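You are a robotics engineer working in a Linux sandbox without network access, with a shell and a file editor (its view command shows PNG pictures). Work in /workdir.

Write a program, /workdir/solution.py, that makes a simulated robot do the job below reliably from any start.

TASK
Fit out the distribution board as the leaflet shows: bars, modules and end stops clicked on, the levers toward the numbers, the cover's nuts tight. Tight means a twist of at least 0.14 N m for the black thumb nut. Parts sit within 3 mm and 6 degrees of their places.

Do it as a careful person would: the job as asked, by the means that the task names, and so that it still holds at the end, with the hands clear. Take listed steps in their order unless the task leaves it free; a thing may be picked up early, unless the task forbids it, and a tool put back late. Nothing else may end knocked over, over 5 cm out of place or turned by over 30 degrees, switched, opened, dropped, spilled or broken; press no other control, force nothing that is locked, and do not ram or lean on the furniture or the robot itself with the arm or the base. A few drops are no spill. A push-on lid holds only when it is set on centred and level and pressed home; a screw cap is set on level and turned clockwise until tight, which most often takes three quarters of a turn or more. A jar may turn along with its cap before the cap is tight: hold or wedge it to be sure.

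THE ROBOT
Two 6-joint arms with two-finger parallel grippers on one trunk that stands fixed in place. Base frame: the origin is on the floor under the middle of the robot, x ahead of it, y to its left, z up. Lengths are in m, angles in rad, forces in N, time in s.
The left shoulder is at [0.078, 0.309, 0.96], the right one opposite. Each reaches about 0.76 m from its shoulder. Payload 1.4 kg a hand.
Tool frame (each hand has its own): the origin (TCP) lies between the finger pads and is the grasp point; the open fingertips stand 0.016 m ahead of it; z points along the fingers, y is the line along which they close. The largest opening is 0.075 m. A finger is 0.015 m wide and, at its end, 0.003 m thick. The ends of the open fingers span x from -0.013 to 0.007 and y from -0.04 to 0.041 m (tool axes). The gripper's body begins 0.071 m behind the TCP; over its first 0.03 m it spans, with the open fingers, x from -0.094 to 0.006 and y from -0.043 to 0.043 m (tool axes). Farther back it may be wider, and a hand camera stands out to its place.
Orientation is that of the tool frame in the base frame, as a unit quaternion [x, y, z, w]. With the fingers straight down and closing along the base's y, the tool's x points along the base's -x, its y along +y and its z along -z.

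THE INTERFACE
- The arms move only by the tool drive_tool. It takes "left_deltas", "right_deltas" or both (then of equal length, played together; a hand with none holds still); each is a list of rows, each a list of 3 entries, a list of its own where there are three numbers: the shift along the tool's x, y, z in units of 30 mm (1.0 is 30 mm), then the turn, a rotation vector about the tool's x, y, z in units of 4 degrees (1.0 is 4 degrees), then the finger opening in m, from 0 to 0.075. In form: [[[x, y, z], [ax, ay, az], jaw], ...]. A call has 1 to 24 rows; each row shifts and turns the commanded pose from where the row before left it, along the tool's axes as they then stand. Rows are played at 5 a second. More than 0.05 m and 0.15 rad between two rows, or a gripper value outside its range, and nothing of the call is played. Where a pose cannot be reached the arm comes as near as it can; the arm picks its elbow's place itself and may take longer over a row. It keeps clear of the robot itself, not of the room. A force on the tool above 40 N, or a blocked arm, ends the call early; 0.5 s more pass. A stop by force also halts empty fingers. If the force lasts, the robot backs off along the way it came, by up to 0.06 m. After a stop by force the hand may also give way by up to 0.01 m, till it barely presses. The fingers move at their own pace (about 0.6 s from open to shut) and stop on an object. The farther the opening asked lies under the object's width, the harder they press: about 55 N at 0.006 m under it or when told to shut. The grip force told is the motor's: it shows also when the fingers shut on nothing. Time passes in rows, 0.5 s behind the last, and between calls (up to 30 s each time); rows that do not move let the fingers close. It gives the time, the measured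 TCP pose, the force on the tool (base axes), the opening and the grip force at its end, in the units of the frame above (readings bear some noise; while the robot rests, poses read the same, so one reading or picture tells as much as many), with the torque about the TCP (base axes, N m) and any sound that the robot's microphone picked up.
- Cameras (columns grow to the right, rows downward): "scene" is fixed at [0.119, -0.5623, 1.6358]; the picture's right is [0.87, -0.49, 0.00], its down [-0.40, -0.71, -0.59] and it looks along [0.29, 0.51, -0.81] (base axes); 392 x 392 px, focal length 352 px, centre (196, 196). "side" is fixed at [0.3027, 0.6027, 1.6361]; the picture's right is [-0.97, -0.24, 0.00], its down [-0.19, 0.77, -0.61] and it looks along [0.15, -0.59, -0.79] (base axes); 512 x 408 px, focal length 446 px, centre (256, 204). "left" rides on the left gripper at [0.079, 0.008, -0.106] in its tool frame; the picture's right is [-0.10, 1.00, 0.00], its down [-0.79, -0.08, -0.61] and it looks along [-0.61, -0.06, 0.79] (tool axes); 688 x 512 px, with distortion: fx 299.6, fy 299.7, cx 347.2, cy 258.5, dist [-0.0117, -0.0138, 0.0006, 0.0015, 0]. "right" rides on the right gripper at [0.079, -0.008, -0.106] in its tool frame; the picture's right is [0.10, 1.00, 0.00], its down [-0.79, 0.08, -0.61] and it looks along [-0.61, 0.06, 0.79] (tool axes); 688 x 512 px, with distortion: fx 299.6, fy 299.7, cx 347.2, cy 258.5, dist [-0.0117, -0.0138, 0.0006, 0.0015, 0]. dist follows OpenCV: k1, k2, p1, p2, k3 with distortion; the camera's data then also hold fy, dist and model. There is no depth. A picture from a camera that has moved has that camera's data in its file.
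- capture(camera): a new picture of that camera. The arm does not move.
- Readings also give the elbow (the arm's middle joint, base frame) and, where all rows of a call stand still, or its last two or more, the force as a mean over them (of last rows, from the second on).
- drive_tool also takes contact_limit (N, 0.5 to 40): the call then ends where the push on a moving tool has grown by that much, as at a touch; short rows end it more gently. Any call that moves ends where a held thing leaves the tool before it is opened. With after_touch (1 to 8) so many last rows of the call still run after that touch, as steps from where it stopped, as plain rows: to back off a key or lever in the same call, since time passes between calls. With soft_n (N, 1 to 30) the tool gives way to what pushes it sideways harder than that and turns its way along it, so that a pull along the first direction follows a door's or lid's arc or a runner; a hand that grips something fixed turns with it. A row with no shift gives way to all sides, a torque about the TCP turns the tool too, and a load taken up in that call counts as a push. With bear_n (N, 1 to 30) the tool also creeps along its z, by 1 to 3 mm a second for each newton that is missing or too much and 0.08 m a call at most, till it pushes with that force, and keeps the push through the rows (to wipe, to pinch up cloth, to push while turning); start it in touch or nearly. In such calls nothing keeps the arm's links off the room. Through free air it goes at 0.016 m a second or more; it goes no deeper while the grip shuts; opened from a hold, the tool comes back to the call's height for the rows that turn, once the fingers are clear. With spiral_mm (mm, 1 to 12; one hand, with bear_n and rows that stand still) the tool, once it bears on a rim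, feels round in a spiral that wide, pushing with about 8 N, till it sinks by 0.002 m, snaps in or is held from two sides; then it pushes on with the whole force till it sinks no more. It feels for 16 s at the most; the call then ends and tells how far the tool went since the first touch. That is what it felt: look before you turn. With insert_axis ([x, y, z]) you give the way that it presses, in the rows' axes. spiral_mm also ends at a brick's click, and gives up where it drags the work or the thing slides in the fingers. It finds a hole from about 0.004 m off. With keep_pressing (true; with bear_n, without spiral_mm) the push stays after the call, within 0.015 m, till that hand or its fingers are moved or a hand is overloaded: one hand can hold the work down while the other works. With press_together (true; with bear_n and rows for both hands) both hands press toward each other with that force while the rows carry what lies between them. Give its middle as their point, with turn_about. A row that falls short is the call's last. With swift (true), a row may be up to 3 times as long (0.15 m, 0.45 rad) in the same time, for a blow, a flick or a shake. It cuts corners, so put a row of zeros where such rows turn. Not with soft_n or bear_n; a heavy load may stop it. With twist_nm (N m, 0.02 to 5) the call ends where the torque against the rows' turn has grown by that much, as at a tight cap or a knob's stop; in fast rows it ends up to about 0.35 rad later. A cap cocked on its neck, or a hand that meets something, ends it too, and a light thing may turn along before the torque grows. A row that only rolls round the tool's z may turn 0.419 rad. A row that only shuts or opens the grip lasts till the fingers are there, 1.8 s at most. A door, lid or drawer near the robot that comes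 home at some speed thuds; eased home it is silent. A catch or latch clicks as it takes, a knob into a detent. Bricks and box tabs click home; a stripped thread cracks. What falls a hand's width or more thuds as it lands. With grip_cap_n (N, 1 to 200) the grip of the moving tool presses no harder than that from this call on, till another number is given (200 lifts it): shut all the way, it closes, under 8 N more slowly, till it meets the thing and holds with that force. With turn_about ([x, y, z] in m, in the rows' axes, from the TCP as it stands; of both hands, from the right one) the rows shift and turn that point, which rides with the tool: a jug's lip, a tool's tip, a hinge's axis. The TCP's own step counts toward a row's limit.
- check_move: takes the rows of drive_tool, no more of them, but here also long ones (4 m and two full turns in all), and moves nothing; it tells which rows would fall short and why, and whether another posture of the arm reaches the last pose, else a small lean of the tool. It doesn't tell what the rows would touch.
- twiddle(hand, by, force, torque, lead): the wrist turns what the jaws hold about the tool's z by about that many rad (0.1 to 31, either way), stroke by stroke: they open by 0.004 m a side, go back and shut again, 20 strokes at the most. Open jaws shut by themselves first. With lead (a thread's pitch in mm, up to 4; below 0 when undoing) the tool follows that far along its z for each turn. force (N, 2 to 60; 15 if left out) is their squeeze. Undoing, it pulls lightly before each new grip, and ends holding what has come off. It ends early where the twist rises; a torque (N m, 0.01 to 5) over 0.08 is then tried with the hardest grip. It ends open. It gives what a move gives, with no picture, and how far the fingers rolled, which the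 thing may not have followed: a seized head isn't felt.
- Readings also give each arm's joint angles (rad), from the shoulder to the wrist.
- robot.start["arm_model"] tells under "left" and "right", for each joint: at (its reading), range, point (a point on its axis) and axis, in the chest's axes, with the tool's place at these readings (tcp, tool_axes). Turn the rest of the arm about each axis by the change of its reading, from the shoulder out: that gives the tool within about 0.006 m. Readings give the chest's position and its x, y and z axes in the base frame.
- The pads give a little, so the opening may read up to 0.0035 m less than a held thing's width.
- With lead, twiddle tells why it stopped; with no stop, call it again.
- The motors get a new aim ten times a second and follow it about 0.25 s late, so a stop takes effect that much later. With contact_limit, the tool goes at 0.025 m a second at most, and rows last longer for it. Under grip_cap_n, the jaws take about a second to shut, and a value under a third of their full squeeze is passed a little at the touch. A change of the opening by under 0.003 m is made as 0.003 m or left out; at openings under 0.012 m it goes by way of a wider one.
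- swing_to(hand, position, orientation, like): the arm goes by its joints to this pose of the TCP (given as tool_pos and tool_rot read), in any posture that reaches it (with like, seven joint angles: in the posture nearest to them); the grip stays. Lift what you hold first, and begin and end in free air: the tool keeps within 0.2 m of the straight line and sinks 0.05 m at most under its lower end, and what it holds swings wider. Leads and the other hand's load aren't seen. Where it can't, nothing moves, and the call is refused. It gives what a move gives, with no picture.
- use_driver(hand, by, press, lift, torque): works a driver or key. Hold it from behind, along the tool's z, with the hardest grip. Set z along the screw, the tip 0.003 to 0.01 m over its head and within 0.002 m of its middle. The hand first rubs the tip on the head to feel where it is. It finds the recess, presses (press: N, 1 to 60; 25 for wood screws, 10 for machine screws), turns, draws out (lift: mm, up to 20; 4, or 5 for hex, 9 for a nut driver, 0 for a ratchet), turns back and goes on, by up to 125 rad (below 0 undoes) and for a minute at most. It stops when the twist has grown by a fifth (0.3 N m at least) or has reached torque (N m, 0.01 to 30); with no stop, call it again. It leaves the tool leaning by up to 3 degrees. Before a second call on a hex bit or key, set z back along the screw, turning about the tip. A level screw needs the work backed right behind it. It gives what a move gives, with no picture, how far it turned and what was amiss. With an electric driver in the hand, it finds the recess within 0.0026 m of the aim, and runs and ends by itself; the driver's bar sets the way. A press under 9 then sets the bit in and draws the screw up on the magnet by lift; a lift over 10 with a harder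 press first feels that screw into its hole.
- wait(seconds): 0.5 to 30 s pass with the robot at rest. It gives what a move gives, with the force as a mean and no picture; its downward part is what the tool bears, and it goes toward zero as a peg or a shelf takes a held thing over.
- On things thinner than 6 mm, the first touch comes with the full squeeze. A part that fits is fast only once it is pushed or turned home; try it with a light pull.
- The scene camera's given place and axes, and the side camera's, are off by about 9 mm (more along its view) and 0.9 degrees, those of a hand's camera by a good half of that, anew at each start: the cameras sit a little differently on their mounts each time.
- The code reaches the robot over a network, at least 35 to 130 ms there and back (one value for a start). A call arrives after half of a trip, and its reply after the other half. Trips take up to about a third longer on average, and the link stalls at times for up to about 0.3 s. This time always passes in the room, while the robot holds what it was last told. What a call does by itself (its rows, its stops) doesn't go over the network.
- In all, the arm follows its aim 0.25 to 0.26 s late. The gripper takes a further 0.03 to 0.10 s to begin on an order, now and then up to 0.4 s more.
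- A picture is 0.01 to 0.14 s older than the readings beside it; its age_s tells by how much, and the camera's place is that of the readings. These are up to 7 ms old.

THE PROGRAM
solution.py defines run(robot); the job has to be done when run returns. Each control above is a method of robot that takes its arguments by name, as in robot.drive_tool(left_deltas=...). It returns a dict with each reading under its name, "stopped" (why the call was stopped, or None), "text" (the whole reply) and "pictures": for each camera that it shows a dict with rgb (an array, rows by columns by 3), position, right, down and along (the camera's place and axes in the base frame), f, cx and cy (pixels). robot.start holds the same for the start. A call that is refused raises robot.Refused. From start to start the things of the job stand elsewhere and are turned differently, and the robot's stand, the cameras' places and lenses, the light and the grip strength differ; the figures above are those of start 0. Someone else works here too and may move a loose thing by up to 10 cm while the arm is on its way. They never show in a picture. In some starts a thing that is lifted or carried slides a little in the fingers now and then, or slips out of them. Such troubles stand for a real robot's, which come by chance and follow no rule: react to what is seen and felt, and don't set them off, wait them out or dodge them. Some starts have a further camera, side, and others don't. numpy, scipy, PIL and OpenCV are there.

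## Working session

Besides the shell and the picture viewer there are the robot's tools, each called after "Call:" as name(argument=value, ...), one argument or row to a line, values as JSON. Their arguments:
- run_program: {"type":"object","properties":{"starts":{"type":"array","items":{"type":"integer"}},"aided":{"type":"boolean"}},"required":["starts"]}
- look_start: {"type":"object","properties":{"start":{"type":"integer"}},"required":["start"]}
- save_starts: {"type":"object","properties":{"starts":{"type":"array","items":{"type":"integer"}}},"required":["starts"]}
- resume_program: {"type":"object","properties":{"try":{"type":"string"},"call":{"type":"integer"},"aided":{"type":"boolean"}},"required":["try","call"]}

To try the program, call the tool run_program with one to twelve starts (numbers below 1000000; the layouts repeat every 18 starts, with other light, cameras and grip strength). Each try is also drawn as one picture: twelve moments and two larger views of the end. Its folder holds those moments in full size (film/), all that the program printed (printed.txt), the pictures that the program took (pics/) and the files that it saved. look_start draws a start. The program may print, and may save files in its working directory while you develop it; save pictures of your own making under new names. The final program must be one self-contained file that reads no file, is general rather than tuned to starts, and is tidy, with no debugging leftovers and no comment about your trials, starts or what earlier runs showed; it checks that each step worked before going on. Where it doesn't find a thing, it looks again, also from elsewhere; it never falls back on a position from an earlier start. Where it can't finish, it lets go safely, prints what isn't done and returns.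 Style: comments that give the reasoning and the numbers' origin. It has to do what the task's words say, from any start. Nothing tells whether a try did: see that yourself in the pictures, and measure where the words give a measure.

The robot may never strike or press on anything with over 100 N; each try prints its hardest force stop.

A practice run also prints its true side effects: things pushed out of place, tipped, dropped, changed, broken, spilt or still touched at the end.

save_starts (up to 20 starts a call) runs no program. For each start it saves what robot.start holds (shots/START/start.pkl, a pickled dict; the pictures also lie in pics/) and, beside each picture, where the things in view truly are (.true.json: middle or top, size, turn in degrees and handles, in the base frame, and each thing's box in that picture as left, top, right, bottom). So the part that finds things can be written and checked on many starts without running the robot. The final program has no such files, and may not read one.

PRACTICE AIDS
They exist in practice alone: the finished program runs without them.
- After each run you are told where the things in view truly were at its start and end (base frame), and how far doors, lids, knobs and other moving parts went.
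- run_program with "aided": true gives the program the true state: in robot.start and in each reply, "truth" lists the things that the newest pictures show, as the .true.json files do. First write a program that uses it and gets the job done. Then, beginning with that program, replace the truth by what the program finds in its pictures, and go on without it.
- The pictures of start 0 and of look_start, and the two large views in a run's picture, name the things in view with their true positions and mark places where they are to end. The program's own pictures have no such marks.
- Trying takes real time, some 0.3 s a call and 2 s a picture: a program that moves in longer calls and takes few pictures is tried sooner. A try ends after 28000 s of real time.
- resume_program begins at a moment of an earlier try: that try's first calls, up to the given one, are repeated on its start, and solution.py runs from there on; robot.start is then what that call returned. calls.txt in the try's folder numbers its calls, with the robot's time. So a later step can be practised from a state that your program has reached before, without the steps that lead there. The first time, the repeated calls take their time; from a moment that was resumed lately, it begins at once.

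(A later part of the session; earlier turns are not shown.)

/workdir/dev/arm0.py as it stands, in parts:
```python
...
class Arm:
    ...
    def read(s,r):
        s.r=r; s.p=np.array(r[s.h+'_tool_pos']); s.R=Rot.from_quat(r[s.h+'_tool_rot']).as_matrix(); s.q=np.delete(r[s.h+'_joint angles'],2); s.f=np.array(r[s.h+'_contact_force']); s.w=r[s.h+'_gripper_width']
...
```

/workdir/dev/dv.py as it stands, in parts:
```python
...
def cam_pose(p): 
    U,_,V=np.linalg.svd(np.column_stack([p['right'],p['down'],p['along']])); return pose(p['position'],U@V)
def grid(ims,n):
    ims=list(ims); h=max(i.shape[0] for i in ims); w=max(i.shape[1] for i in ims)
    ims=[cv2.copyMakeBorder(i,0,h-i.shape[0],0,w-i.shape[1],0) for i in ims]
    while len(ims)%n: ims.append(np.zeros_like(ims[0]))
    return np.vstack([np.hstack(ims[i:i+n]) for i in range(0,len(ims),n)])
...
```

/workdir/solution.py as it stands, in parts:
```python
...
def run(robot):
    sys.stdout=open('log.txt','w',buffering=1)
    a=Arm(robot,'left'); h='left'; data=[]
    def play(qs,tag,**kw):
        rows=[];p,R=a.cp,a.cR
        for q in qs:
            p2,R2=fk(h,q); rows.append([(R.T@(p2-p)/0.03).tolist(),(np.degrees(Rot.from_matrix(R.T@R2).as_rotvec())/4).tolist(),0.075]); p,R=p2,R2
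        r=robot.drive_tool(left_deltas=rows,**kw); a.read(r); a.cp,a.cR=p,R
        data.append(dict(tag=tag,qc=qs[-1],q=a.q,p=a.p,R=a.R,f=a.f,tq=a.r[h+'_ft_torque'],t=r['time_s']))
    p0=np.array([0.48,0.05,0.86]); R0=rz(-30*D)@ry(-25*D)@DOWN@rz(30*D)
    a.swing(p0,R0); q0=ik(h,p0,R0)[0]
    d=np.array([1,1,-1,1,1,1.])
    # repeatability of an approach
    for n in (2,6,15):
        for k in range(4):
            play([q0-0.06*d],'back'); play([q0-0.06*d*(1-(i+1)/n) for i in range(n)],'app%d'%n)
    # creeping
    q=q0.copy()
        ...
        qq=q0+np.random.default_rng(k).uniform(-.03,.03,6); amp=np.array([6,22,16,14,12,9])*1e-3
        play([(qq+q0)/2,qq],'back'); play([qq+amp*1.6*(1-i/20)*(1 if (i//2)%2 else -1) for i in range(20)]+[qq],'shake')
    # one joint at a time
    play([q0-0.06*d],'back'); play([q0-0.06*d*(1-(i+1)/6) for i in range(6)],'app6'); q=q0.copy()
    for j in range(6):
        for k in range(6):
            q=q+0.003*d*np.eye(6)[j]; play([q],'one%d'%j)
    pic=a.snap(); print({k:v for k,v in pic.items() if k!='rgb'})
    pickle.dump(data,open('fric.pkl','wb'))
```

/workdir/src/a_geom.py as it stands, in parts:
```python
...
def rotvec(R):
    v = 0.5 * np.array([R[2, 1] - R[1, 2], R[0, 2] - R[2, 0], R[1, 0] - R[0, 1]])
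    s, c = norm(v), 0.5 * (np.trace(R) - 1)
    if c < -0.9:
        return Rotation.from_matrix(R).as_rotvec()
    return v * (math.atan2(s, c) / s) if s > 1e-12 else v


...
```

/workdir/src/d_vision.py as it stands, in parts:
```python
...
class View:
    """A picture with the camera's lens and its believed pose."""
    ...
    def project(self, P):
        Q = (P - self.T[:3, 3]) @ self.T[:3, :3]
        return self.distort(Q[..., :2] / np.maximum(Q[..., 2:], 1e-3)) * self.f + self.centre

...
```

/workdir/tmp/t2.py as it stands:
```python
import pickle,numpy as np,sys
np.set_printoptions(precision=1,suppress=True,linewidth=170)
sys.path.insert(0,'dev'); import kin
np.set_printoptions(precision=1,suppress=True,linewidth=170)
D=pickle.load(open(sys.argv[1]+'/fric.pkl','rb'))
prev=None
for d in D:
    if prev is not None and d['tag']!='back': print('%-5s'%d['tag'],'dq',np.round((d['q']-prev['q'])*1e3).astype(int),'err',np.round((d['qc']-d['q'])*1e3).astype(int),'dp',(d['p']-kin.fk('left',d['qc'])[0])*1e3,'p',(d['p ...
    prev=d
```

Call:
run_program(
  starts=[1],
)

```text
start 1: the program crashed; ended at 66 s after 60 calls; force stops 0; side effects: none; picture: runs/008_start1/film.png
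truly, at the start (base frame, m): black cable entry middle [0.709, 0.123, 0.751], turned 103.0 degrees; black cable entry middle [0.395, -0.213, 0.751], turned -79.0 degrees; copper busbar middle [0.382, -0.064, 0.743], turned -85.0 degrees; board cover middle [0.671, -0.08, 0.771], turned -86.0 degrees; wide red main switch middle [0.766, 0.205, 0.758], turned 4.0 degrees; wide black leakage breaker middle [0.35, -0.415, 0.758], turned 59.0 degrees; yellow band breaker middle [0.552, 0.113, 0.778], turned -97.0 degrees; blue band breaker middle [0.443, 0.15, 0.778], turned -79.0 degrees; blue band breaker middle [0.542, -0.379, 0.778], turned -70.0 degrees; red band breaker middle [0.466, -0.286, 0.778], turned -64.0 degrees; green band breaker middle [0.543, 0.203, 0.778], turned -100.0 degrees; red band breaker middle [0.431, 0.101, 0.778], turned -98.0 degrees; green band breaker middle [0.362, -0.319, 0.778], turned -106.0 degrees; plain blank module middle [0.605, -0.282, 0.749], turned 4.0 degrees; grey end stop middle [0.498, 0.302, 0.745], turned 114.0 degrees; black thumb nut middle [0.394, 0.238, 0.747], turned 45.0 degrees
truly, at the end (base frame, m): black cable entry middle [0.709, 0.123, 0.751], turned 103.0 degrees; black cable entry middle [0.395, -0.213, 0.751], turned -79.0 degrees; copper busbar middle [0.382, -0.064, 0.743], turned -85.0 degrees; board cover middle [0.671, -0.08, 0.771], turned -86.0 degrees; wide red main switch middle [0.766, 0.205, 0.758], turned 4.0 degrees; wide black leakage breaker middle [0.35, -0.415, 0.758], turned 59.0 degrees; yellow band breaker middle [0.552, 0.113, 0.778], turned -97.0 degrees; blue band breaker middle [0.443, 0.15, 0.778], turned -79.0 degrees; blue band breaker middle [0.542, -0.379, 0.778],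 turned -70.0 degrees; red band breaker middle [0.466, -0.286, 0.778], turned -64.0 degrees; green band breaker middle [0.543, 0.203, 0.778], turned -100.0 degrees; red band breaker middle [0.431, 0.101, 0.778], turned -98.0 degrees; green band breaker middle [0.362, -0.319, 0.778], turned -106.0 degrees; plain blank module middle [0.605, -0.282, 0.749], turned 4.0 degrees; grey end stop middle [0.498, 0.302, 0.745], turned 114.0 degrees; black thumb nut middle [0.394, 0.238, 0.747], turned 45.0 degrees
Traceback (most recent call last):
  File "solution.py", line 27, in run
    play([(qq+q0)/2,qq],'back'); play([qq+amp*1.6*(1-i/20)*(1 if (i//2)%2 else -1) for i in range(20)]+[qq],'shake')
                                 ~~~~^^^^^^^^^^^^^^^^^^^^^^^^^^^^^^^^^^^^^^^^^^^^^^^^^^^^^^^^^^^^^^^^^^^^^^^^^^^^^^^
  File "solution.py", line 10, in play
    r=robot.drive_tool(left_deltas=rows,**kw); a.read(r); a.cp,a.cR=p,R
Refused: row 3 steps farther than a row can; nothing moved
```

```bash
cd /workdir; python tmp/t2.py runs/008_start1; tail -3 runs/008_start1/log.txt
```

```text
swing left t 1.4 p [0.4752 0.0492 0.8629] err mm [-4.8 -0.8  2.9] deg [-0.5  0.6  0. ] f [-5.7  3.6  0.9] w 0.075  Traceback (most recent call last):
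  File "/workdir/tmp/t2.py", line 5, in <module>
    D=pickle.load(open(sys.argv[1]+'/fric.pkl','rb'))
                  ~~~~^^^^^^^^^^^^^^^^^^^^^^^^^^^^^^
FileNotFoundError: [Errno 2] No such file or directory: 'runs/008_start1/fric.pkl'
```

```bash
cd /workdir; python - <<'E'
s=open('solution.py').read()
s=s.replace("amp*1.6*(1-i/20)*(1 if (i//2)%2 else -1)","amp*d*1.6*(1-i/20)*(0,1,0,-1)[i%4]").replace("    p0=np.array([0.48","        pickle.dump(data,open('fric.pkl','wb'))\n    p0=np.array([0.48")
open('solution.py','w').write(s)
E
```

```text
(no output)
```

Call:
run_program(
  starts=[1],
)

```text
start 1: the program ran to its end; ended at 125 s after 107 calls; force stops 0; side effects: none; picture: runs/009_start1/film.png
truly, at the start (base frame, m): black cable entry middle [0.709, 0.123, 0.751], turned 103.0 degrees; black cable entry middle [0.395, -0.213, 0.751], turned -79.0 degrees; copper busbar middle [0.382, -0.064, 0.743], turned -85.0 degrees; board cover middle [0.671, -0.08, 0.771], turned -86.0 degrees; wide red main switch middle [0.766, 0.205, 0.758], turned 4.0 degrees; wide black leakage breaker middle [0.35, -0.415, 0.758], turned 59.0 degrees; yellow band breaker middle [0.552, 0.113, 0.778], turned -97.0 degrees; blue band breaker middle [0.443, 0.15, 0.778], turned -79.0 degrees; blue band breaker middle [0.542, -0.379, 0.778], turned -70.0 degrees; red band breaker middle [0.466, -0.286, 0.778], turned -64.0 degrees; green band breaker middle [0.543, 0.203, 0.778], turned -100.0 degrees; red band breaker middle [0.431, 0.101, 0.778], turned -98.0 degrees; green band breaker middle [0.362, -0.319, 0.778], turned -106.0 degrees; plain blank module middle [0.605, -0.282, 0.749], turned 4.0 degrees; grey end stop middle [0.498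, 0.302, 0.745], turned 114.0 degrees; black thumb nut middle [0.394, 0.238, 0.747], turned 45.0 degrees
truly, at the end (base frame, m): black cable entry middle [0.709, 0.123, 0.751], turned 103.0 degrees; black cable entry middle [0.395, -0.213, 0.751], turned -79.0 degrees; copper busbar middle [0.382, -0.064, 0.743], turned -85.0 degrees; board cover middle [0.671, -0.08, 0.771], turned -86.0 degrees; wide red main switch middle [0.766, 0.205, 0.758], turned 4.0 degrees; wide black leakage breaker middle [0.35, -0.415, 0.758], turned 59.0 degrees; yellow band breaker middle [0.552, 0.113, 0.778], turned -97.0 degrees; blue band breaker middle [0.443, 0.15, 0.778], turned -79.0 degrees; blue band breaker middle [0.542, -0.379, 0.778], turned -70.0 degrees; red band breaker middle [0.466, -0.286, 0.778], turned -64.0 degrees; green band breaker middle [0.543, 0.203, 0.778], turned -100.0 degrees; red band breaker middle [0.431, 0.101, 0.778], turned -98.0 degrees; green band breaker middle [0.362, -0.319, 0.778], turned -106.0 degrees; plain blank module middle [0.605, -0.282, 0.749], turned 4.0 degrees; grey end stop middle [0.498, 0.302, 0.745], turned 114.0 degrees; black thumb nut middle [0.394, 0.238, 0.747], turned 45.0 degrees
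```

```bash
cd /workdir; python tmp/t2.py runs/009_start1; tail -3 runs/009_start1/log.txt
```

```text
app2  dq [ 54  16 -28  26  49  51] err [  1  18 -23  22   5   4] dp [-0.1  0.1  3.5] p [-0.1  0.1  3.5] [-9.   6.6 -0.9]
app2  dq [ 54  23 -42  34  47  43] err [  1  18 -21  22   7   8] dp [ 0.7 -0.8  4.1] p [ 0.7 -0.8  4.1] [-8.6  7.6 -0.8]
app2  dq [ 54  23 -42  40  46  49] err [  0  15 -14  13   5   2] dp [-0.1 -0.6  3.6] p [-0.1 -0.6  3.6] [-10.    8.   -0.9]
app2  dq [ 54  21 -36  26  45  44] err [  1  15 -11  16   9   9] dp [ 1.9 -1.3  4.7] p [ 1.9 -1.3  4.7] [-6.3  3.7 -0.4]
app6  dq [ 51  21 -33  33  44  49] err [  3  13 -14  13   5   6] dp [1.1 1.  3.1] p [1.1 1.  3.1] [-7.5  7.  -0.4]
app6  dq [ 51  17 -26  27  44  45] err [  3  17 -18  15   5   6] dp [0.7 1.3 3.6] p [0.7 1.3 3.6] [-5.1  3.9  0.3]
app6  dq [ 50  19 -26  32  42  49] err [  5  17 -18   9  12   4] dp [-0.4  1.3  3.1] p [-0.4  1.3  3.1] [-5.8  5.3 -1. ]
app6  dq [ 49  30 -46  37  45  45] err [  3  13 -12   9   4   6] dp [0.5 0.9 3.4] p [0.5 0.9 3.4] [-6.1  4.4 -0.8]
app15 dq [ 50  28 -42  40  41  48] err [ 5 10 -9  8 10  9] dp [0.9 1.  2. ] p [0.9 1.  2. ] [-5.   3.5 -1.1]
app15 dq [ 51  30 -47  41  42  51] err [ 3 11 -7  8  7  6] dp [1.5 0.3 4.3] p [1.5 0.3 4.3] [-3.8  3.9  0.6]
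app15 dq [ 50  21 -28  25  47  47] err [  7  13 -14  16   9   6] dp [1.9 1.  3.4] p [1.9 1.  3.4] [-3.7  3.3  0. ]
app15 dq [ 49  17 -29  33  44  49] err [  5  17 -16  13   7   6] dp [0.7 1.2 3.9] p [0.7 1.2 3.9] [-5.8  3.4  0.4]
creep dq [0 0 0 0 0 0] err [  7  19 -17  15   9   8] dp [1.1 1.5 4.3] p [0.8 1.1 4. ] [-4.9  4.4 -0.5]
creep dq [ 2  6 -4  0  0  2] err [  6  14 -15  16  10   7] dp [1.8 1.5 3.5] p [1.1 0.6 2.9] [-10.1   7.3  -0.8]
creep dq [0 0 0 0 0 0] err [  8  16 -16  18  12   9] dp [2.  1.6 4. ] p [1.  0.3 3. ] [-4.7  2.9 -0.3]
creep dq [  3   6 -10  11   2   5] err [ 6 11 -8  8 11  5] dp [1.7 0.1 3.7] p [ 0.3 -1.6  2.4] [0.7 0.9 0.5]
creep dq [0 0 0 0 0 0] err [ 8 13 -9 10 13  7] dp [1.8 0.3 3.7] p [ 0.1 -1.8  2.1] [-4.   3.3  0. ]
creep dq [4 0 0 0 1 2] err [  5  14 -11  11  13   6] dp [ 1.2 -0.5  4.2] p [-0.8 -3.1  2.3] [-0.6  0.1  0.2]
creep dq [2 0 0 0 0 0] err [  5  16 -12  13  15   8] dp [ 1.2 -0.6  4.2] p [-1.2 -3.6  2. ] [-3.1  3.4  1.1]
creep dq [ 5  2 -2  0 13  3] err [  1  15 -12  14   3   6] dp [ 1.3 -0.3  4.4] p [-1.4 -3.7  1.8] [-5.1  3.9  0.2]
creep dq [0 0 0 0 0 0] err [  3  17 -13  16   5   8] dp [1.7 0.1 4.7] p [-1.4 -3.7  1.8] [-3.5  3.2  0.4]
creep dq [ 2  7 -7  7  0  5] err [ 2 11 -8 10  6  4] dp [ 1.1 -0.6  3.3] p [-2.3 -4.8  0.1] [0.6 0.1 0.8]
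creep dq [0 0 0 0 0 0] err [ 4 13 -9 12  8  6] dp [ 1.4 -0.   3.5] p [-2.3 -4.7  0. ] [-2.9  4.3  0.5]
creep dq [1 0 0 0 0 2] err [  4  14 -11  13   9   5] dp [1.7 0.2 3.8] p [-2.4 -4.9  0. ] [-3.5  1.9 -0.6]
creep dq [0 2 0 0 0 0] err [  6  14 -12  15  11   7] dp [2.  0.6 4. ] p [-2.4 -4.9 -0.2] [-2.4  3.1  0.2]
creep dq [ 4  3 -5  8  3  7] err [ 3 12 -9  8  9  1] dp [ 0.6 -0.1  3.1] p [-4.2 -6.  -1.4] [-9.6  6.9 -1.3]
creep dq [ 0  0 -2  0  0  0] err [ 5 14 -8 10 11  3] dp [1.  0.1 3.7] p [-4.1 -6.3 -1.1] [-4.5  4.4 -0.9]
creep dq [3 0 2 0 0 0] err [  3  15 -12  11  12   4] dp [ 0.9 -0.5  4. ] p [-4.6 -7.3 -1.1] [-4.5  3.3 -0.3]
creep dq [ 0  0 -2  0  0  0] err [  5  17 -11  13  14   6] dp [ 1.2 -0.1  4.3] p [-4.6 -7.3 -1.1] [-4.4  4.4  0.9]
creep dq [ 7  4  0  2 14  7] err [ -1  14 -13  12   1   0] dp [ 0.3 -1.   3.6] p [-5.9 -8.6 -2.1] [-6.6  6.7 -1. ]
creep dq [ 0  3 -3  0  0  0] err [  1  13 -11  14   3   2] dp [ 1.  -1.   3.4] p [-5.5 -9.  -2.6] [-4.7  5.  -0.3]
creep dq [ 0  6 -9 11  0  0] err [ 2  8 -4  4  4  3] dp [ 1.1 -0.8  3. ] p [-5.8 -9.2 -3.4] [-4.9  4.4 -1.1]
creep dq [ 0  1 -2  0  0  0] err [ 4  9 -3  6  6  5] dp [ 1.5 -0.3  3.2] p [-5.7 -9.2 -3.5] [-4.9  4.3 -1.8]
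creep dq [ 4  0  2 -2  0  0] err [ 1 10 -7  9  7  6] dp [ 1.5 -0.4  3.6] p [-6.1 -9.7 -3.4] [-1.9  2.3  0.1]
creep dq [ 0  0 -2  0  0  0] err [ 3 12 -6 11  9  8] dp [ 1.7 -0.1  3.8] p [-6.2 -9.8 -3.5] [-5.   4.  -1.3]
creep dq [ 2 -1  2  0  0  0] err [  2  14 -10  12  10   9] dp [ 1.4 -1.   4.6] p [ -6.9 -11.1  -3. ] [0.7 0.  1.8]
creep dq [ 1  5 -7 10  2  7] err [ 3 11 -4  4 10  4] dp [ 0.3 -0.5  3.7] p [ -8.3 -11.   -4.2] [-5.5  5.4 -0.7]
creep dq [0 0 0 0 0 0] err [ 4 12 -6  5 11  5] dp [ 0.6 -0.3  4. ] p [ -8.4 -11.2  -4.2] [-4.3  3.7 -1.3]
creep dq [4 0 0 0 0 2] err [ 2 14 -7  7 13  5] dp [ 0.3 -1.1  4.4] p [ -9.1 -12.4  -4.1] [-6.1  5.  -0.4]
creep dq [ 3  7 -9  6 10  3] err [0 8 0 2 4 3] dp [ 1.3 -1.1  4.4] p [ -8.4 -12.8  -4.5] [-0.1  0.7  0.7]
creep dq [0 0 0 0 0 0] err [ 2 10 -1  4  6  5] dp [ 1.6 -1.   4.6] p [ -8.5 -13.1  -4.6] [-3.5  4.3 -0.7]
creep dq [2 0 0 0 0 2] err [ 1 11 -3  5  7  4] dp [ 1.4 -1.   4.8] p [ -9.  -13.6  -4.7] [-3.6  4.7 -0.5]
hold  dq [0 0 0 0 0 0] err [ 1 11 -3  5  7  4] dp [ 1.5 -1.1  4.9] p [ -8.9 -13.7  -4.6] [-3.8  4.5  0.2]
hold  dq [ 0  0 -2  0  0  0] err [ 1 11 -1  5  7  4] dp [ 1.5 -1.2  4.9] p [ -8.9 -13.8  -4.6] [-4.3  3.8  0.3]
hold  dq [0 0 0 0 0 0] err [ 1 11 -1  5  7  4] dp [ 1.5 -1.3  4.9] p [ -8.9 -13.9  -4.6] [-4.   3.6 -0.2]
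shake dq [  0 -19   1 -14  -2   0] err [-2 -3  3 -4  0  1] dp [-0.6 -0.3 -1.5] p [ 11.5 -10.7  16.1] [-0.7  0.8 -0.5]
shake dq [ -3  16  -5  14  -8 -10] err [-3 -5  7 -7  1  2] dp [-0.6 -1.6 -0.5] p [-3.6 -2.  -8.5] [-1.2  0.2 -0.4]
shake dq [ -2 -17   7 -13   7   7] err [-4 -4  3 -2 -1 -1] dp [-0.8 -1.4 -1.2] p [3.6 4.6 0.3] [-2.9  0.9 -1. ]
shake dq [-5 -2 -5  4 -9 -3] err [-2 -5  9 -5 -1 -2] dp [ 0.4 -1.6 -0.4] p [0.3 8.2 0.7] [-0.4  1.1 -0.1]
shake dq [  7  16  14 -14  13  -2] err [-1 -7  4 -7 -2  1] dp [-0.7  0.4 -2.1] p [-9.2 -7.8 -9.3] [-0.2 -0.2 -1. ]
app6  dq [ 54  26 -38  38  42  45] err [  3  15 -11   8  10   8] dp [0.8 0.3 4.8] p [0.8 0.3 4.8] [-0.6  2.6  0.6]
one0  dq [ 2  0 -2  2  0  4] err [ 4 15 -9  6 10  4] dp [0.8 0.5 4.8] p [ 0.  -0.8  4.8] [-4.3  3.7 -0.2]
one0  dq [5 0 0 0 1 2] err [ 2 15 -9  6  9  2] dp [ 0.  -0.9  4.8] p [-1.5 -3.4  4.8] [-3.4  3.8 -1. ]
one0  dq [ 3  0  0 -2  2  1] err [ 2 15 -9  8  7  1] dp [ 0.2 -0.6  4.9] p [-2.1 -4.4  4.9] [-2.9  4.5 -1.3]
one0  dq [ 0  2  0  2 -2 -1] err [ 5 13 -9  6  9  2] dp [0.8 0.5 4.4] p [-2.2 -4.5  4.4] [-4.8  3.8 -0.3]
one0  dq [6 0 0 0 2 1] err [ 2 13 -9  6  7  1] dp [ 0.3 -0.3  3.9] p [-3.5 -6.6  3.9] [-9.5  6.7 -0.9]
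one0  dq [ 3  2 -2  0  0  0] err [ 2 11 -7  6  7  1] dp [0.4 0.2 4. ] p [-4.2 -7.3  4. ] [-7.   5.7  0.1]
one1  dq [0 1 2 0 0 0] err [ 2 13 -9  6  7  1] dp [ 0.6 -0.1  4.4] p [-4.2 -7.4  3. ] [-3.7  2.7 -0.1]
one1  dq [ 0  2 -2  0  0  0] err [ 2 14 -7  6  7  1] dp [ 0.7 -0.1  4.9] p [-4.4 -7.3  2.1] [-9.   7.1  0.1]
one1  dq [ 0  7 -5  5  0  0] err [ 2 10 -2  1  7  1] dp [ 0.2 -0.1  3.8] p [-5.1 -7.1 -0.4] [-7.5  5.2  0.2]
one1  dq [0 0 2 0 0 0] err [ 2 13 -4  1  7  1] dp [ 0.6 -0.4  5.4] p [-5.  -7.2 -0.2] [-2.6  2.   0.3]
one1  dq [0 0 0 0 0 0] err [ 2 16 -4  1  7  1] dp [ 0.8 -0.6  6.6] p [-5.  -7.2 -0.4] [-1.5  1.4  0.7]
one1  dq [ 0 10 -4  4  0  0] err [ 2  9  0 -3  7  1] dp [ 0.5 -0.4  4.1] p [-5.6 -6.9 -4.3] [-5.6  5.  -0.9]
one2  dq [ 2 -1  0 -2  3  0] err [ 0 10 -3 -1  4  1] dp [-0.1 -0.2  3.7] p [-5.4 -7.2 -3.8] [0.2 0.4 0.3]
one2  dq [ 0  1 -2  0  0  0] err [ 0  9 -4 -1  4  1] dp [-0.7  0.5  2.8] p [-5.3 -7.  -3.8] [-4.   3.2 -1. ]
one2  dq [ 0  0 -3  2  0  0] err [ 0  9 -4 -3  4  1] dp [-0.8 -0.1  2.6] p [-4.6 -8.2 -3.1] [-6.9  5.7 -2.3]
one2  dq [-2  4 -5  0 -1  0] err [ 2  5 -2 -3  5  1] dp [0.1 0.1 2.6] p [-2.9 -8.5 -2.2] [-2.9  1.1 -0.4]
one2  dq [ 2 -2 -6  0  5  0] err [ 0  7  1 -3  0  1] dp [ 0.4 -0.2  3.2] p [-1.9 -9.3 -0.7] [ 1.6 -1.1  0. ]
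one2  dq [ 0  2  0  0 -2  0] err [ 0  5 -2 -3  2  1] dp [-0.4  0.4  2.2] p [-1.9 -9.2 -0.7] [-4.1  3.4 -0.8]
one3  dq [0 0 0 0 0 0] err [ 0  5 -2  0  2  1] dp [ 0.2 -0.1  2.3] p [-1.9 -9.3 -0.8] [-3.6  3.2 -0.4]
one3  dq [0 0 0 0 0 0] err [ 0  5 -2  3  2  1] dp [ 0.8 -0.5  2.5] p [-1.9 -9.3 -0.8] [-1.4  1.6 -0.1]
one3  dq [ 0  0 -1  5  2  0] err [ 0  5 -1  1  0  1] dp [ 0.8 -0.7  3. ] p [-2.4 -9.1 -0.5] [ 0.9  0.6 -1. ]
one3  dq [ 0  0  0 -2 -2  0] err [ 0  5 -1  6  2  1] dp [ 1.5 -1.   3.2] p [-2.3 -9.  -0.5] [-0.6  0.8 -0.2]
one3  dq [0 0 0 2 0 0] err [ 0  5 -1  7  2  1] dp [ 2.  -1.4  3.3] p [-2.4 -9.  -0.6] [-1.3  0.8  1. ]
one3  dq [ 0  0 -4 11  0  0] err [ 0  5  3 -1  2  1] dp [ 1.1 -0.5  3.3] p [-3.9 -7.7 -0.8] [-4.7  4.1 -1.9]
one4  dq [0 0 0 0 0 0] err [ 0  5  3 -1  5  1] dp [ 0.9 -0.7  3.2] p [-3.8 -7.5 -0.8] [-3.5  2.3 -0.4]
one4  dq [0 0 0 0 0 0] err [ 0  5  3 -1  8  1] dp [ 0.7 -1.2  3.2] p [-3.8 -7.6 -0.8] [-3.7  3.1 -1. ]
one4  dq [-2  0  0  0  4 -1] err [ 2  5  3 -1  7  2] dp [ 1.3 -0.6  3.1] p [-2.9 -6.6 -0.8] [-6.8  3.4  0. ]
one4  dq [2 0 0 0 0 1] err [ 0  5  3 -1 10  1] dp [ 0.3 -2.   2.9] p [-3.6 -7.5 -0.9] [-1.3  2.1 -0.5]
one4  dq [0 0 0 0 0 0] err [ 0  5  3 -1 13  1] dp [ 0.1 -2.4  2.8] p [-3.6 -7.5 -0.9] [-1.8  2.  -0.4]
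one4  dq [ 0  0  0  0 14  2] err [ 0  5  3 -1  2 -1] dp [ 0.6 -1.2  3.1] p [-2.8 -5.9 -0.6] [-2.7  2.1  1.2]
one5  dq [2 0 0 0 0 0] err [-2  5  3 -1  2  2] dp [ 0.5 -1.3  3.2] p [-3.  -6.  -0.5] [-0.4  0.4  0.1]
one5  dq [0 0 0 0 0 0] err [-2  5  3 -1  2  5] dp [ 0.7 -1.2  3.2] p [-3.  -6.  -0.5] [0.4 1.2 0.4]
one5  dq [0 2 0 1 0 5] err [-2  3  3 -2  2  3] dp [ 0.6 -1.1  2.8] p [-3.2 -6.  -0.9] [-8.8  6.8 -1.3]
one5  dq [-2 -2  0  0  0  0] err [ 0  5  3 -2  2  6] dp [ 1.  -0.7  3.2] p [-2.9 -5.7 -0.6] [-4.3  2.9 -0.2]
one5  dq [0 2 0 0 0 0] err [ 0  3  3 -2  2  9] dp [ 1.  -1.   3.2] p [-3.  -6.  -0.6] [-5.1  3.5 -1.4]
one5  dq [ 0  0 -2  0  0  4] err [ 0  3  5 -2  2  8] dp [ 1.1 -1.1  3.5] p [-3.  -6.2 -0.3] [-5.5  4.2 -0.4]
swing left t 1.4 p [0.4752 0.0492 0.8629] err mm [-4.8 -0.8  2.9] deg [-0.5  0.6  0. ] f [-5.7  3.6  0.9] w 0.075  
{'position': array([0.4112, 0.1353, 0.9299]), 'right': array([0.8651, 0.4345, 0.251 ]), 'down': array([ 0.0503, -0.5725,  0.8183]), 'along': array([ 0.4992, -0.6953, -0.5171]), 'f': 299.6, 'cx': 347.2, 'cy': 258.5, 'fy': 299.7, 'dist': array([-0.0117, -0.0138,  0.0006,  0.0015,  0.    ]), 'model': 'radial', 'age_s': 0.039}
```

```bash
cd /workdir; cat > tmp/t.py <<'E'
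exec(open('dev/dv.py').read())
G=pickle.load(open('runs/006_start0/log.pkl','rb'))
ims=[]
for i in (0,1,4,8):
    im=np.ascontiguousarray(G[i]['own']['rgb'][::-1,::-1,::-1])[40:340,100:620]; im=(255*(im/255.)**0.6).astype('u1'); ims.append(cv2.resize(im,None,fx=1.8,fy=1.8,interpolation=cv2.INTER_CUBIC))
for i in (0,2,4,6):
    v=View(G[i]['pic'],cam_pose(G[i]['pic'])); u=v.project(G[i]['p']+G[i]['R']@[-0.02,0,-0.03]).astype(int)
    im=np.ascontiguousarray(v.rgb[max(u[1]-110,0):u[1]+110,max(u[0]-130,0):u[0]+130,::-1][::-1,::-1]); im=(255*(im/255.)**0.6).astype('u1'); ims.append(cv2.resize(im,None,fx=1.8,fy=1.8,interpolation=cv2.INTER_CUBIC))
cv2.imwrite('tmp/a.png',np.vstack([grid(ims[:4],2),grid(ims[4:],4)[:,:1872]]))
E
python tmp/t.py
```

```text
(no output)
```

View /workdir/tmp/a.png

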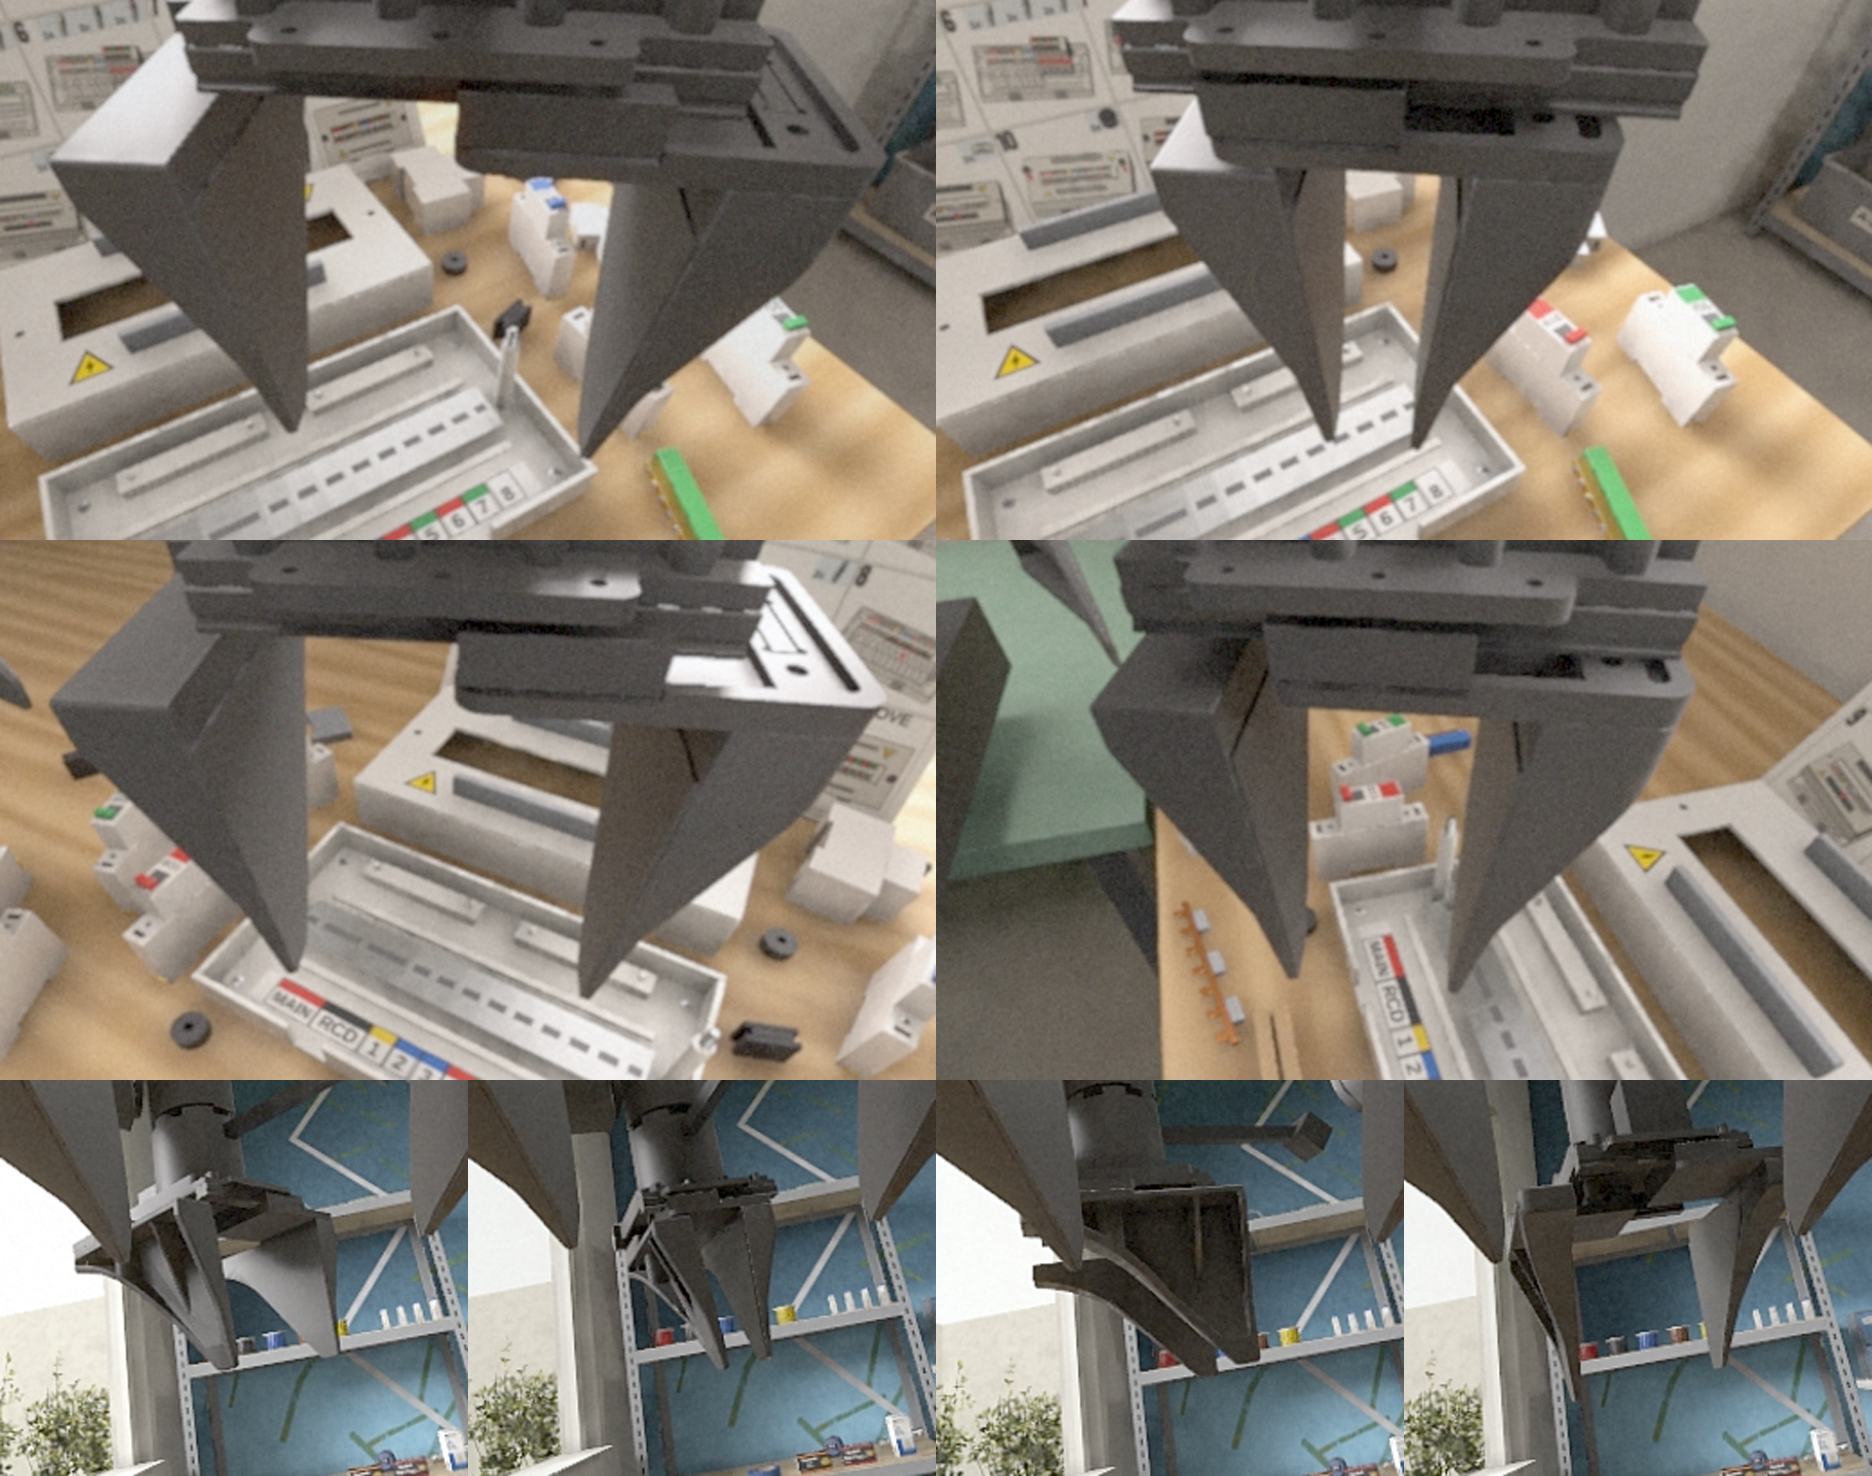

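```bash
cd /workdir; cat > tmp/t.py <<'E'
exec(open('dev/dv.py').read())
sys.path.insert(0,'dev'); import kin
def jac(h,q):
    p0,R0=kin.fk(h,q); J=[]
    for i in range(6):
        p,R=kin.fk(h,q+1e-6*np.eye(6)[i]); J.append(np.r_[p-p0,rotvec(R@R0.T)]/1e-6)
    return np.array(J).T
for f in ['runs/009_start1','runs/006_start0','runs/006_start1','runs/006_start3']:
  D=pickle.load(open(f+'/fric.pkl','rb'))
  for h in ('left','right'):
    E=[];Tq=[]
    for d in D:
        if d.get('h','left')!=h or d['tag']=='swing': continue
        q=kin.ik(h,d['p'],d['R'])[0]; E.append(d['qc']-q); Tq.append(-jac(h,q).T@np.r_[d['f'],d['tq']])
    if not E: continue
    E=np.array(E);Tq=np.array(Tq); out=[]
    for j in range(6):
        c=np.polyfit(E[:,j],Tq[:,j],1); out.append('%6.1f %5.2f(%.2f)'%(c[0],c[1],np.std(Tq[:,j]-np.polyval(c,E[:,j]))))
    print(f[5:],h[0],'|'.join(out))
D=pickle.load(open('runs/009_start1/fric.pkl','rb'))
for d in D:
    if d['tag'] in('hold','creep'):
        q=kin.ik('left',d['p'],d['R'])[0]; print(d['tag'],np.round((d['qc']-q)*1e3,1),np.round(-jac('left',q).T@np.r_[d['f'],d['tq']],2))
E
python tmp/t.py
```

```text
009_start1 l   69.0  0.16(0.34)| -29.9 -0.27(0.53)| 136.5 -0.60(1.37)| -96.8 -0.42(0.95)| -11.5 -0.01(0.11)|  -7.6 -0.01(0.08)
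006_start0 l   50.3 -0.03(0.23)|  26.4 -0.14(0.60)|  60.8 -0.05(1.17)|  11.4  0.00(0.87)|   0.6  0.05(0.13)|   7.9 -0.01(0.09)
006_start0 r   48.7  0.11(0.25)|  23.3 -0.18(0.51)|  63.5 -0.09(1.01)|  13.3 -0.22(0.73)|  -2.5  0.00(0.12)|   7.1  0.03(0.08)
006_start1 l   40.4  0.08(0.31)|  21.5 -0.13(0.61)|  66.9 -0.13(1.24)|   0.3 -0.22(0.97)|  -5.2 -0.00(0.13)|   7.7  0.03(0.08)
006_start1 r   47.2 -0.02(0.25)|  28.1 -0.24(0.67)| 105.5 -0.02(1.10)|  -9.5 -0.22(1.00)|  -1.9  0.02(0.14)|   8.2  0.02(0.10)
006_start3 l   31.5  0.01(0.29)|  16.2 -0.15(0.64)|  60.0  0.01(1.09)| -13.5 -0.01(0.84)|  -6.3  0.03(0.12)|  13.1  0.01(0.07)
006_start3 r   38.1 -0.01(0.22)|  22.4 -0.04(0.58)|  65.6  0.05(0.88)|   1.5  0.00(0.76)|  -3.9  0.03(0.11)|   7.2 -0.00(0.07)
creep [  6.4  18.  -15.8  13.3   9.6   8.9] [ 0.54 -0.75 -2.05 -1.44 -0.16 -0.01]
creep [  7.4  16.2 -16.4  17.2  10.9   9.9] [ 0.56 -1.48 -3.98 -2.85 -0.21 -0.21]
creep [  8.2  17.5 -17.1  18.1  12.1  10.7] [ 0.01 -0.61 -1.73 -1.24  0.   -0.07]
creep [ 5.5 10.9 -5.8  8.4 11.3  4.7] [ 0.51  0.25  0.19  0.06 -0.12  0.06]
creep [ 6.4 12.3 -8.4 11.  12.5  5.6] [ 0.35 -0.46 -1.54 -1.15 -0.12 -0.04]
creep [  4.4  14.5 -10.2  12.3  13.1   6.6] [-0.11  0.   -0.15 -0.15  0.04 -0.02]
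creep [ 4.5 14.2 -9.5 11.4 14.1  6.8] [ 0.55  0.08 -1.03 -0.97 -0.17  0.04]
creep [  2.6  16.3 -13.9  16.4   5.7   4.3] [ 0.28 -0.47 -1.84 -1.41 -0.06 -0.06]
creep [  4.1  17.8 -15.4  17.9   7.2   5.8] [ 0.39 -0.26 -1.31 -1.05 -0.14  0.  ]
creep [ 2.7  9.3 -4.4  6.6  7.9  3.5] [ 0.19  0.34  0.3   0.08 -0.06  0.02]
creep [ 3.6 12.3 -9.5 12.   7.1  4.9] [ 1.01 -0.22 -1.31 -1.07 -0.34  0.04]
creep [ 5.4 12.3 -7.8 10.  10.8  6.2] [-0.17 -0.65 -1.38 -0.94  0.09 -0.03]
creep [ 6.9 13.6 -9.7 12.2 12.3  7.7] [ 0.64 -0.3  -1.11 -0.88 -0.17 -0.  ]
creep [ 3.7 11.5 -8.7  8.4  9.7  2.4] [ 0.45 -1.63 -3.87 -2.68 -0.08 -0.27]
creep [ 4.7 12.4 -7.9  8.2 11.   3.5] [ 0.62 -0.99 -2.13 -1.45 -0.15 -0.04]
creep [ 3.8 13.2 -8.2  8.9 11.9  4.5] [ 0.14 -0.64 -1.75 -1.27  0.02 -0.06]
creep [ 5.3 14.7 -9.7 10.4 13.4  6. ] [ 0.65 -0.16 -1.58 -1.34 -0.22 -0.02]
creep [ -0.8  14.6 -13.4  14.4   1.5  -0.1] [ 0.98 -1.31 -3.06 -2.13 -0.28 -0.03]
creep [  0.4  13.7 -13.1  16.8   3.    2.2] [ 0.81 -0.79 -2.12 -1.55 -0.25 -0.03]
creep [ 0.7  7.6 -2.9  5.8  3.   3.3] [ 0.49 -1.12 -2.28 -1.53 -0.12 -0.05]
creep [ 2.3  8.6 -4.1  7.4  4.5  5. ] [ 0.52 -1.44 -2.47 -1.56 -0.15 -0.11]
creep [ 3.2 11.  -6.6  9.6  7.8  6.4] [ 0.44 -0.22 -0.83 -0.64 -0.15 -0.  ]
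creep [ 4.4 12.5 -8.5 11.4  9.2  7.6] [ 0.3  -1.14 -2.24 -1.45 -0.1  -0.04]
creep [ 2.6 13.8 -7.6 10.4  9.8  7.9] [ 0.16  0.88  0.7   0.22 -0.09  0.06]
creep [ 2.8 12.9 -8.2  6.9 10.6  4.2] [ 0.71 -1.07 -2.51 -1.78 -0.22 -0.02]
creep [ 3.8 14.2 -9.4  8.3 11.9  5.3] [ 0.34 -1.14 -2.08 -1.35 -0.05 -0.05]
creep [ 3.1 13.9 -6.8  5.6 14.6  4.3] [ 0.39 -0.96 -2.5  -1.83 -0.11 -0.07]
creep [1.2 8.7 1.  1.6 4.8 2.8] [ 0.22  0.26  0.04 -0.09 -0.07  0.05]
creep [ 2.1  9.7 -0.   3.1  6.1  3.7] [ 0.84 -0.82 -1.79 -1.24 -0.24 -0.04]
creep [ 2.  11.5 -2.4  5.1  7.   3.8] [ 0.92 -0.81 -1.88 -1.35 -0.26  0.01]
hold [ 2.  11.1 -1.3  4.4  7.   3.8] [ 0.8  -0.44 -1.63 -1.27 -0.26 -0.  ]
hold [ 1.8 10.8 -0.9  4.2  6.9  3.6] [ 0.36 -0.4  -1.61 -1.27 -0.11 -0.02]
hold [ 1.6 12.3 -3.8  7.6  6.6  3.5] [ 0.37 -0.61 -1.67 -1.23 -0.11 -0.03]
```

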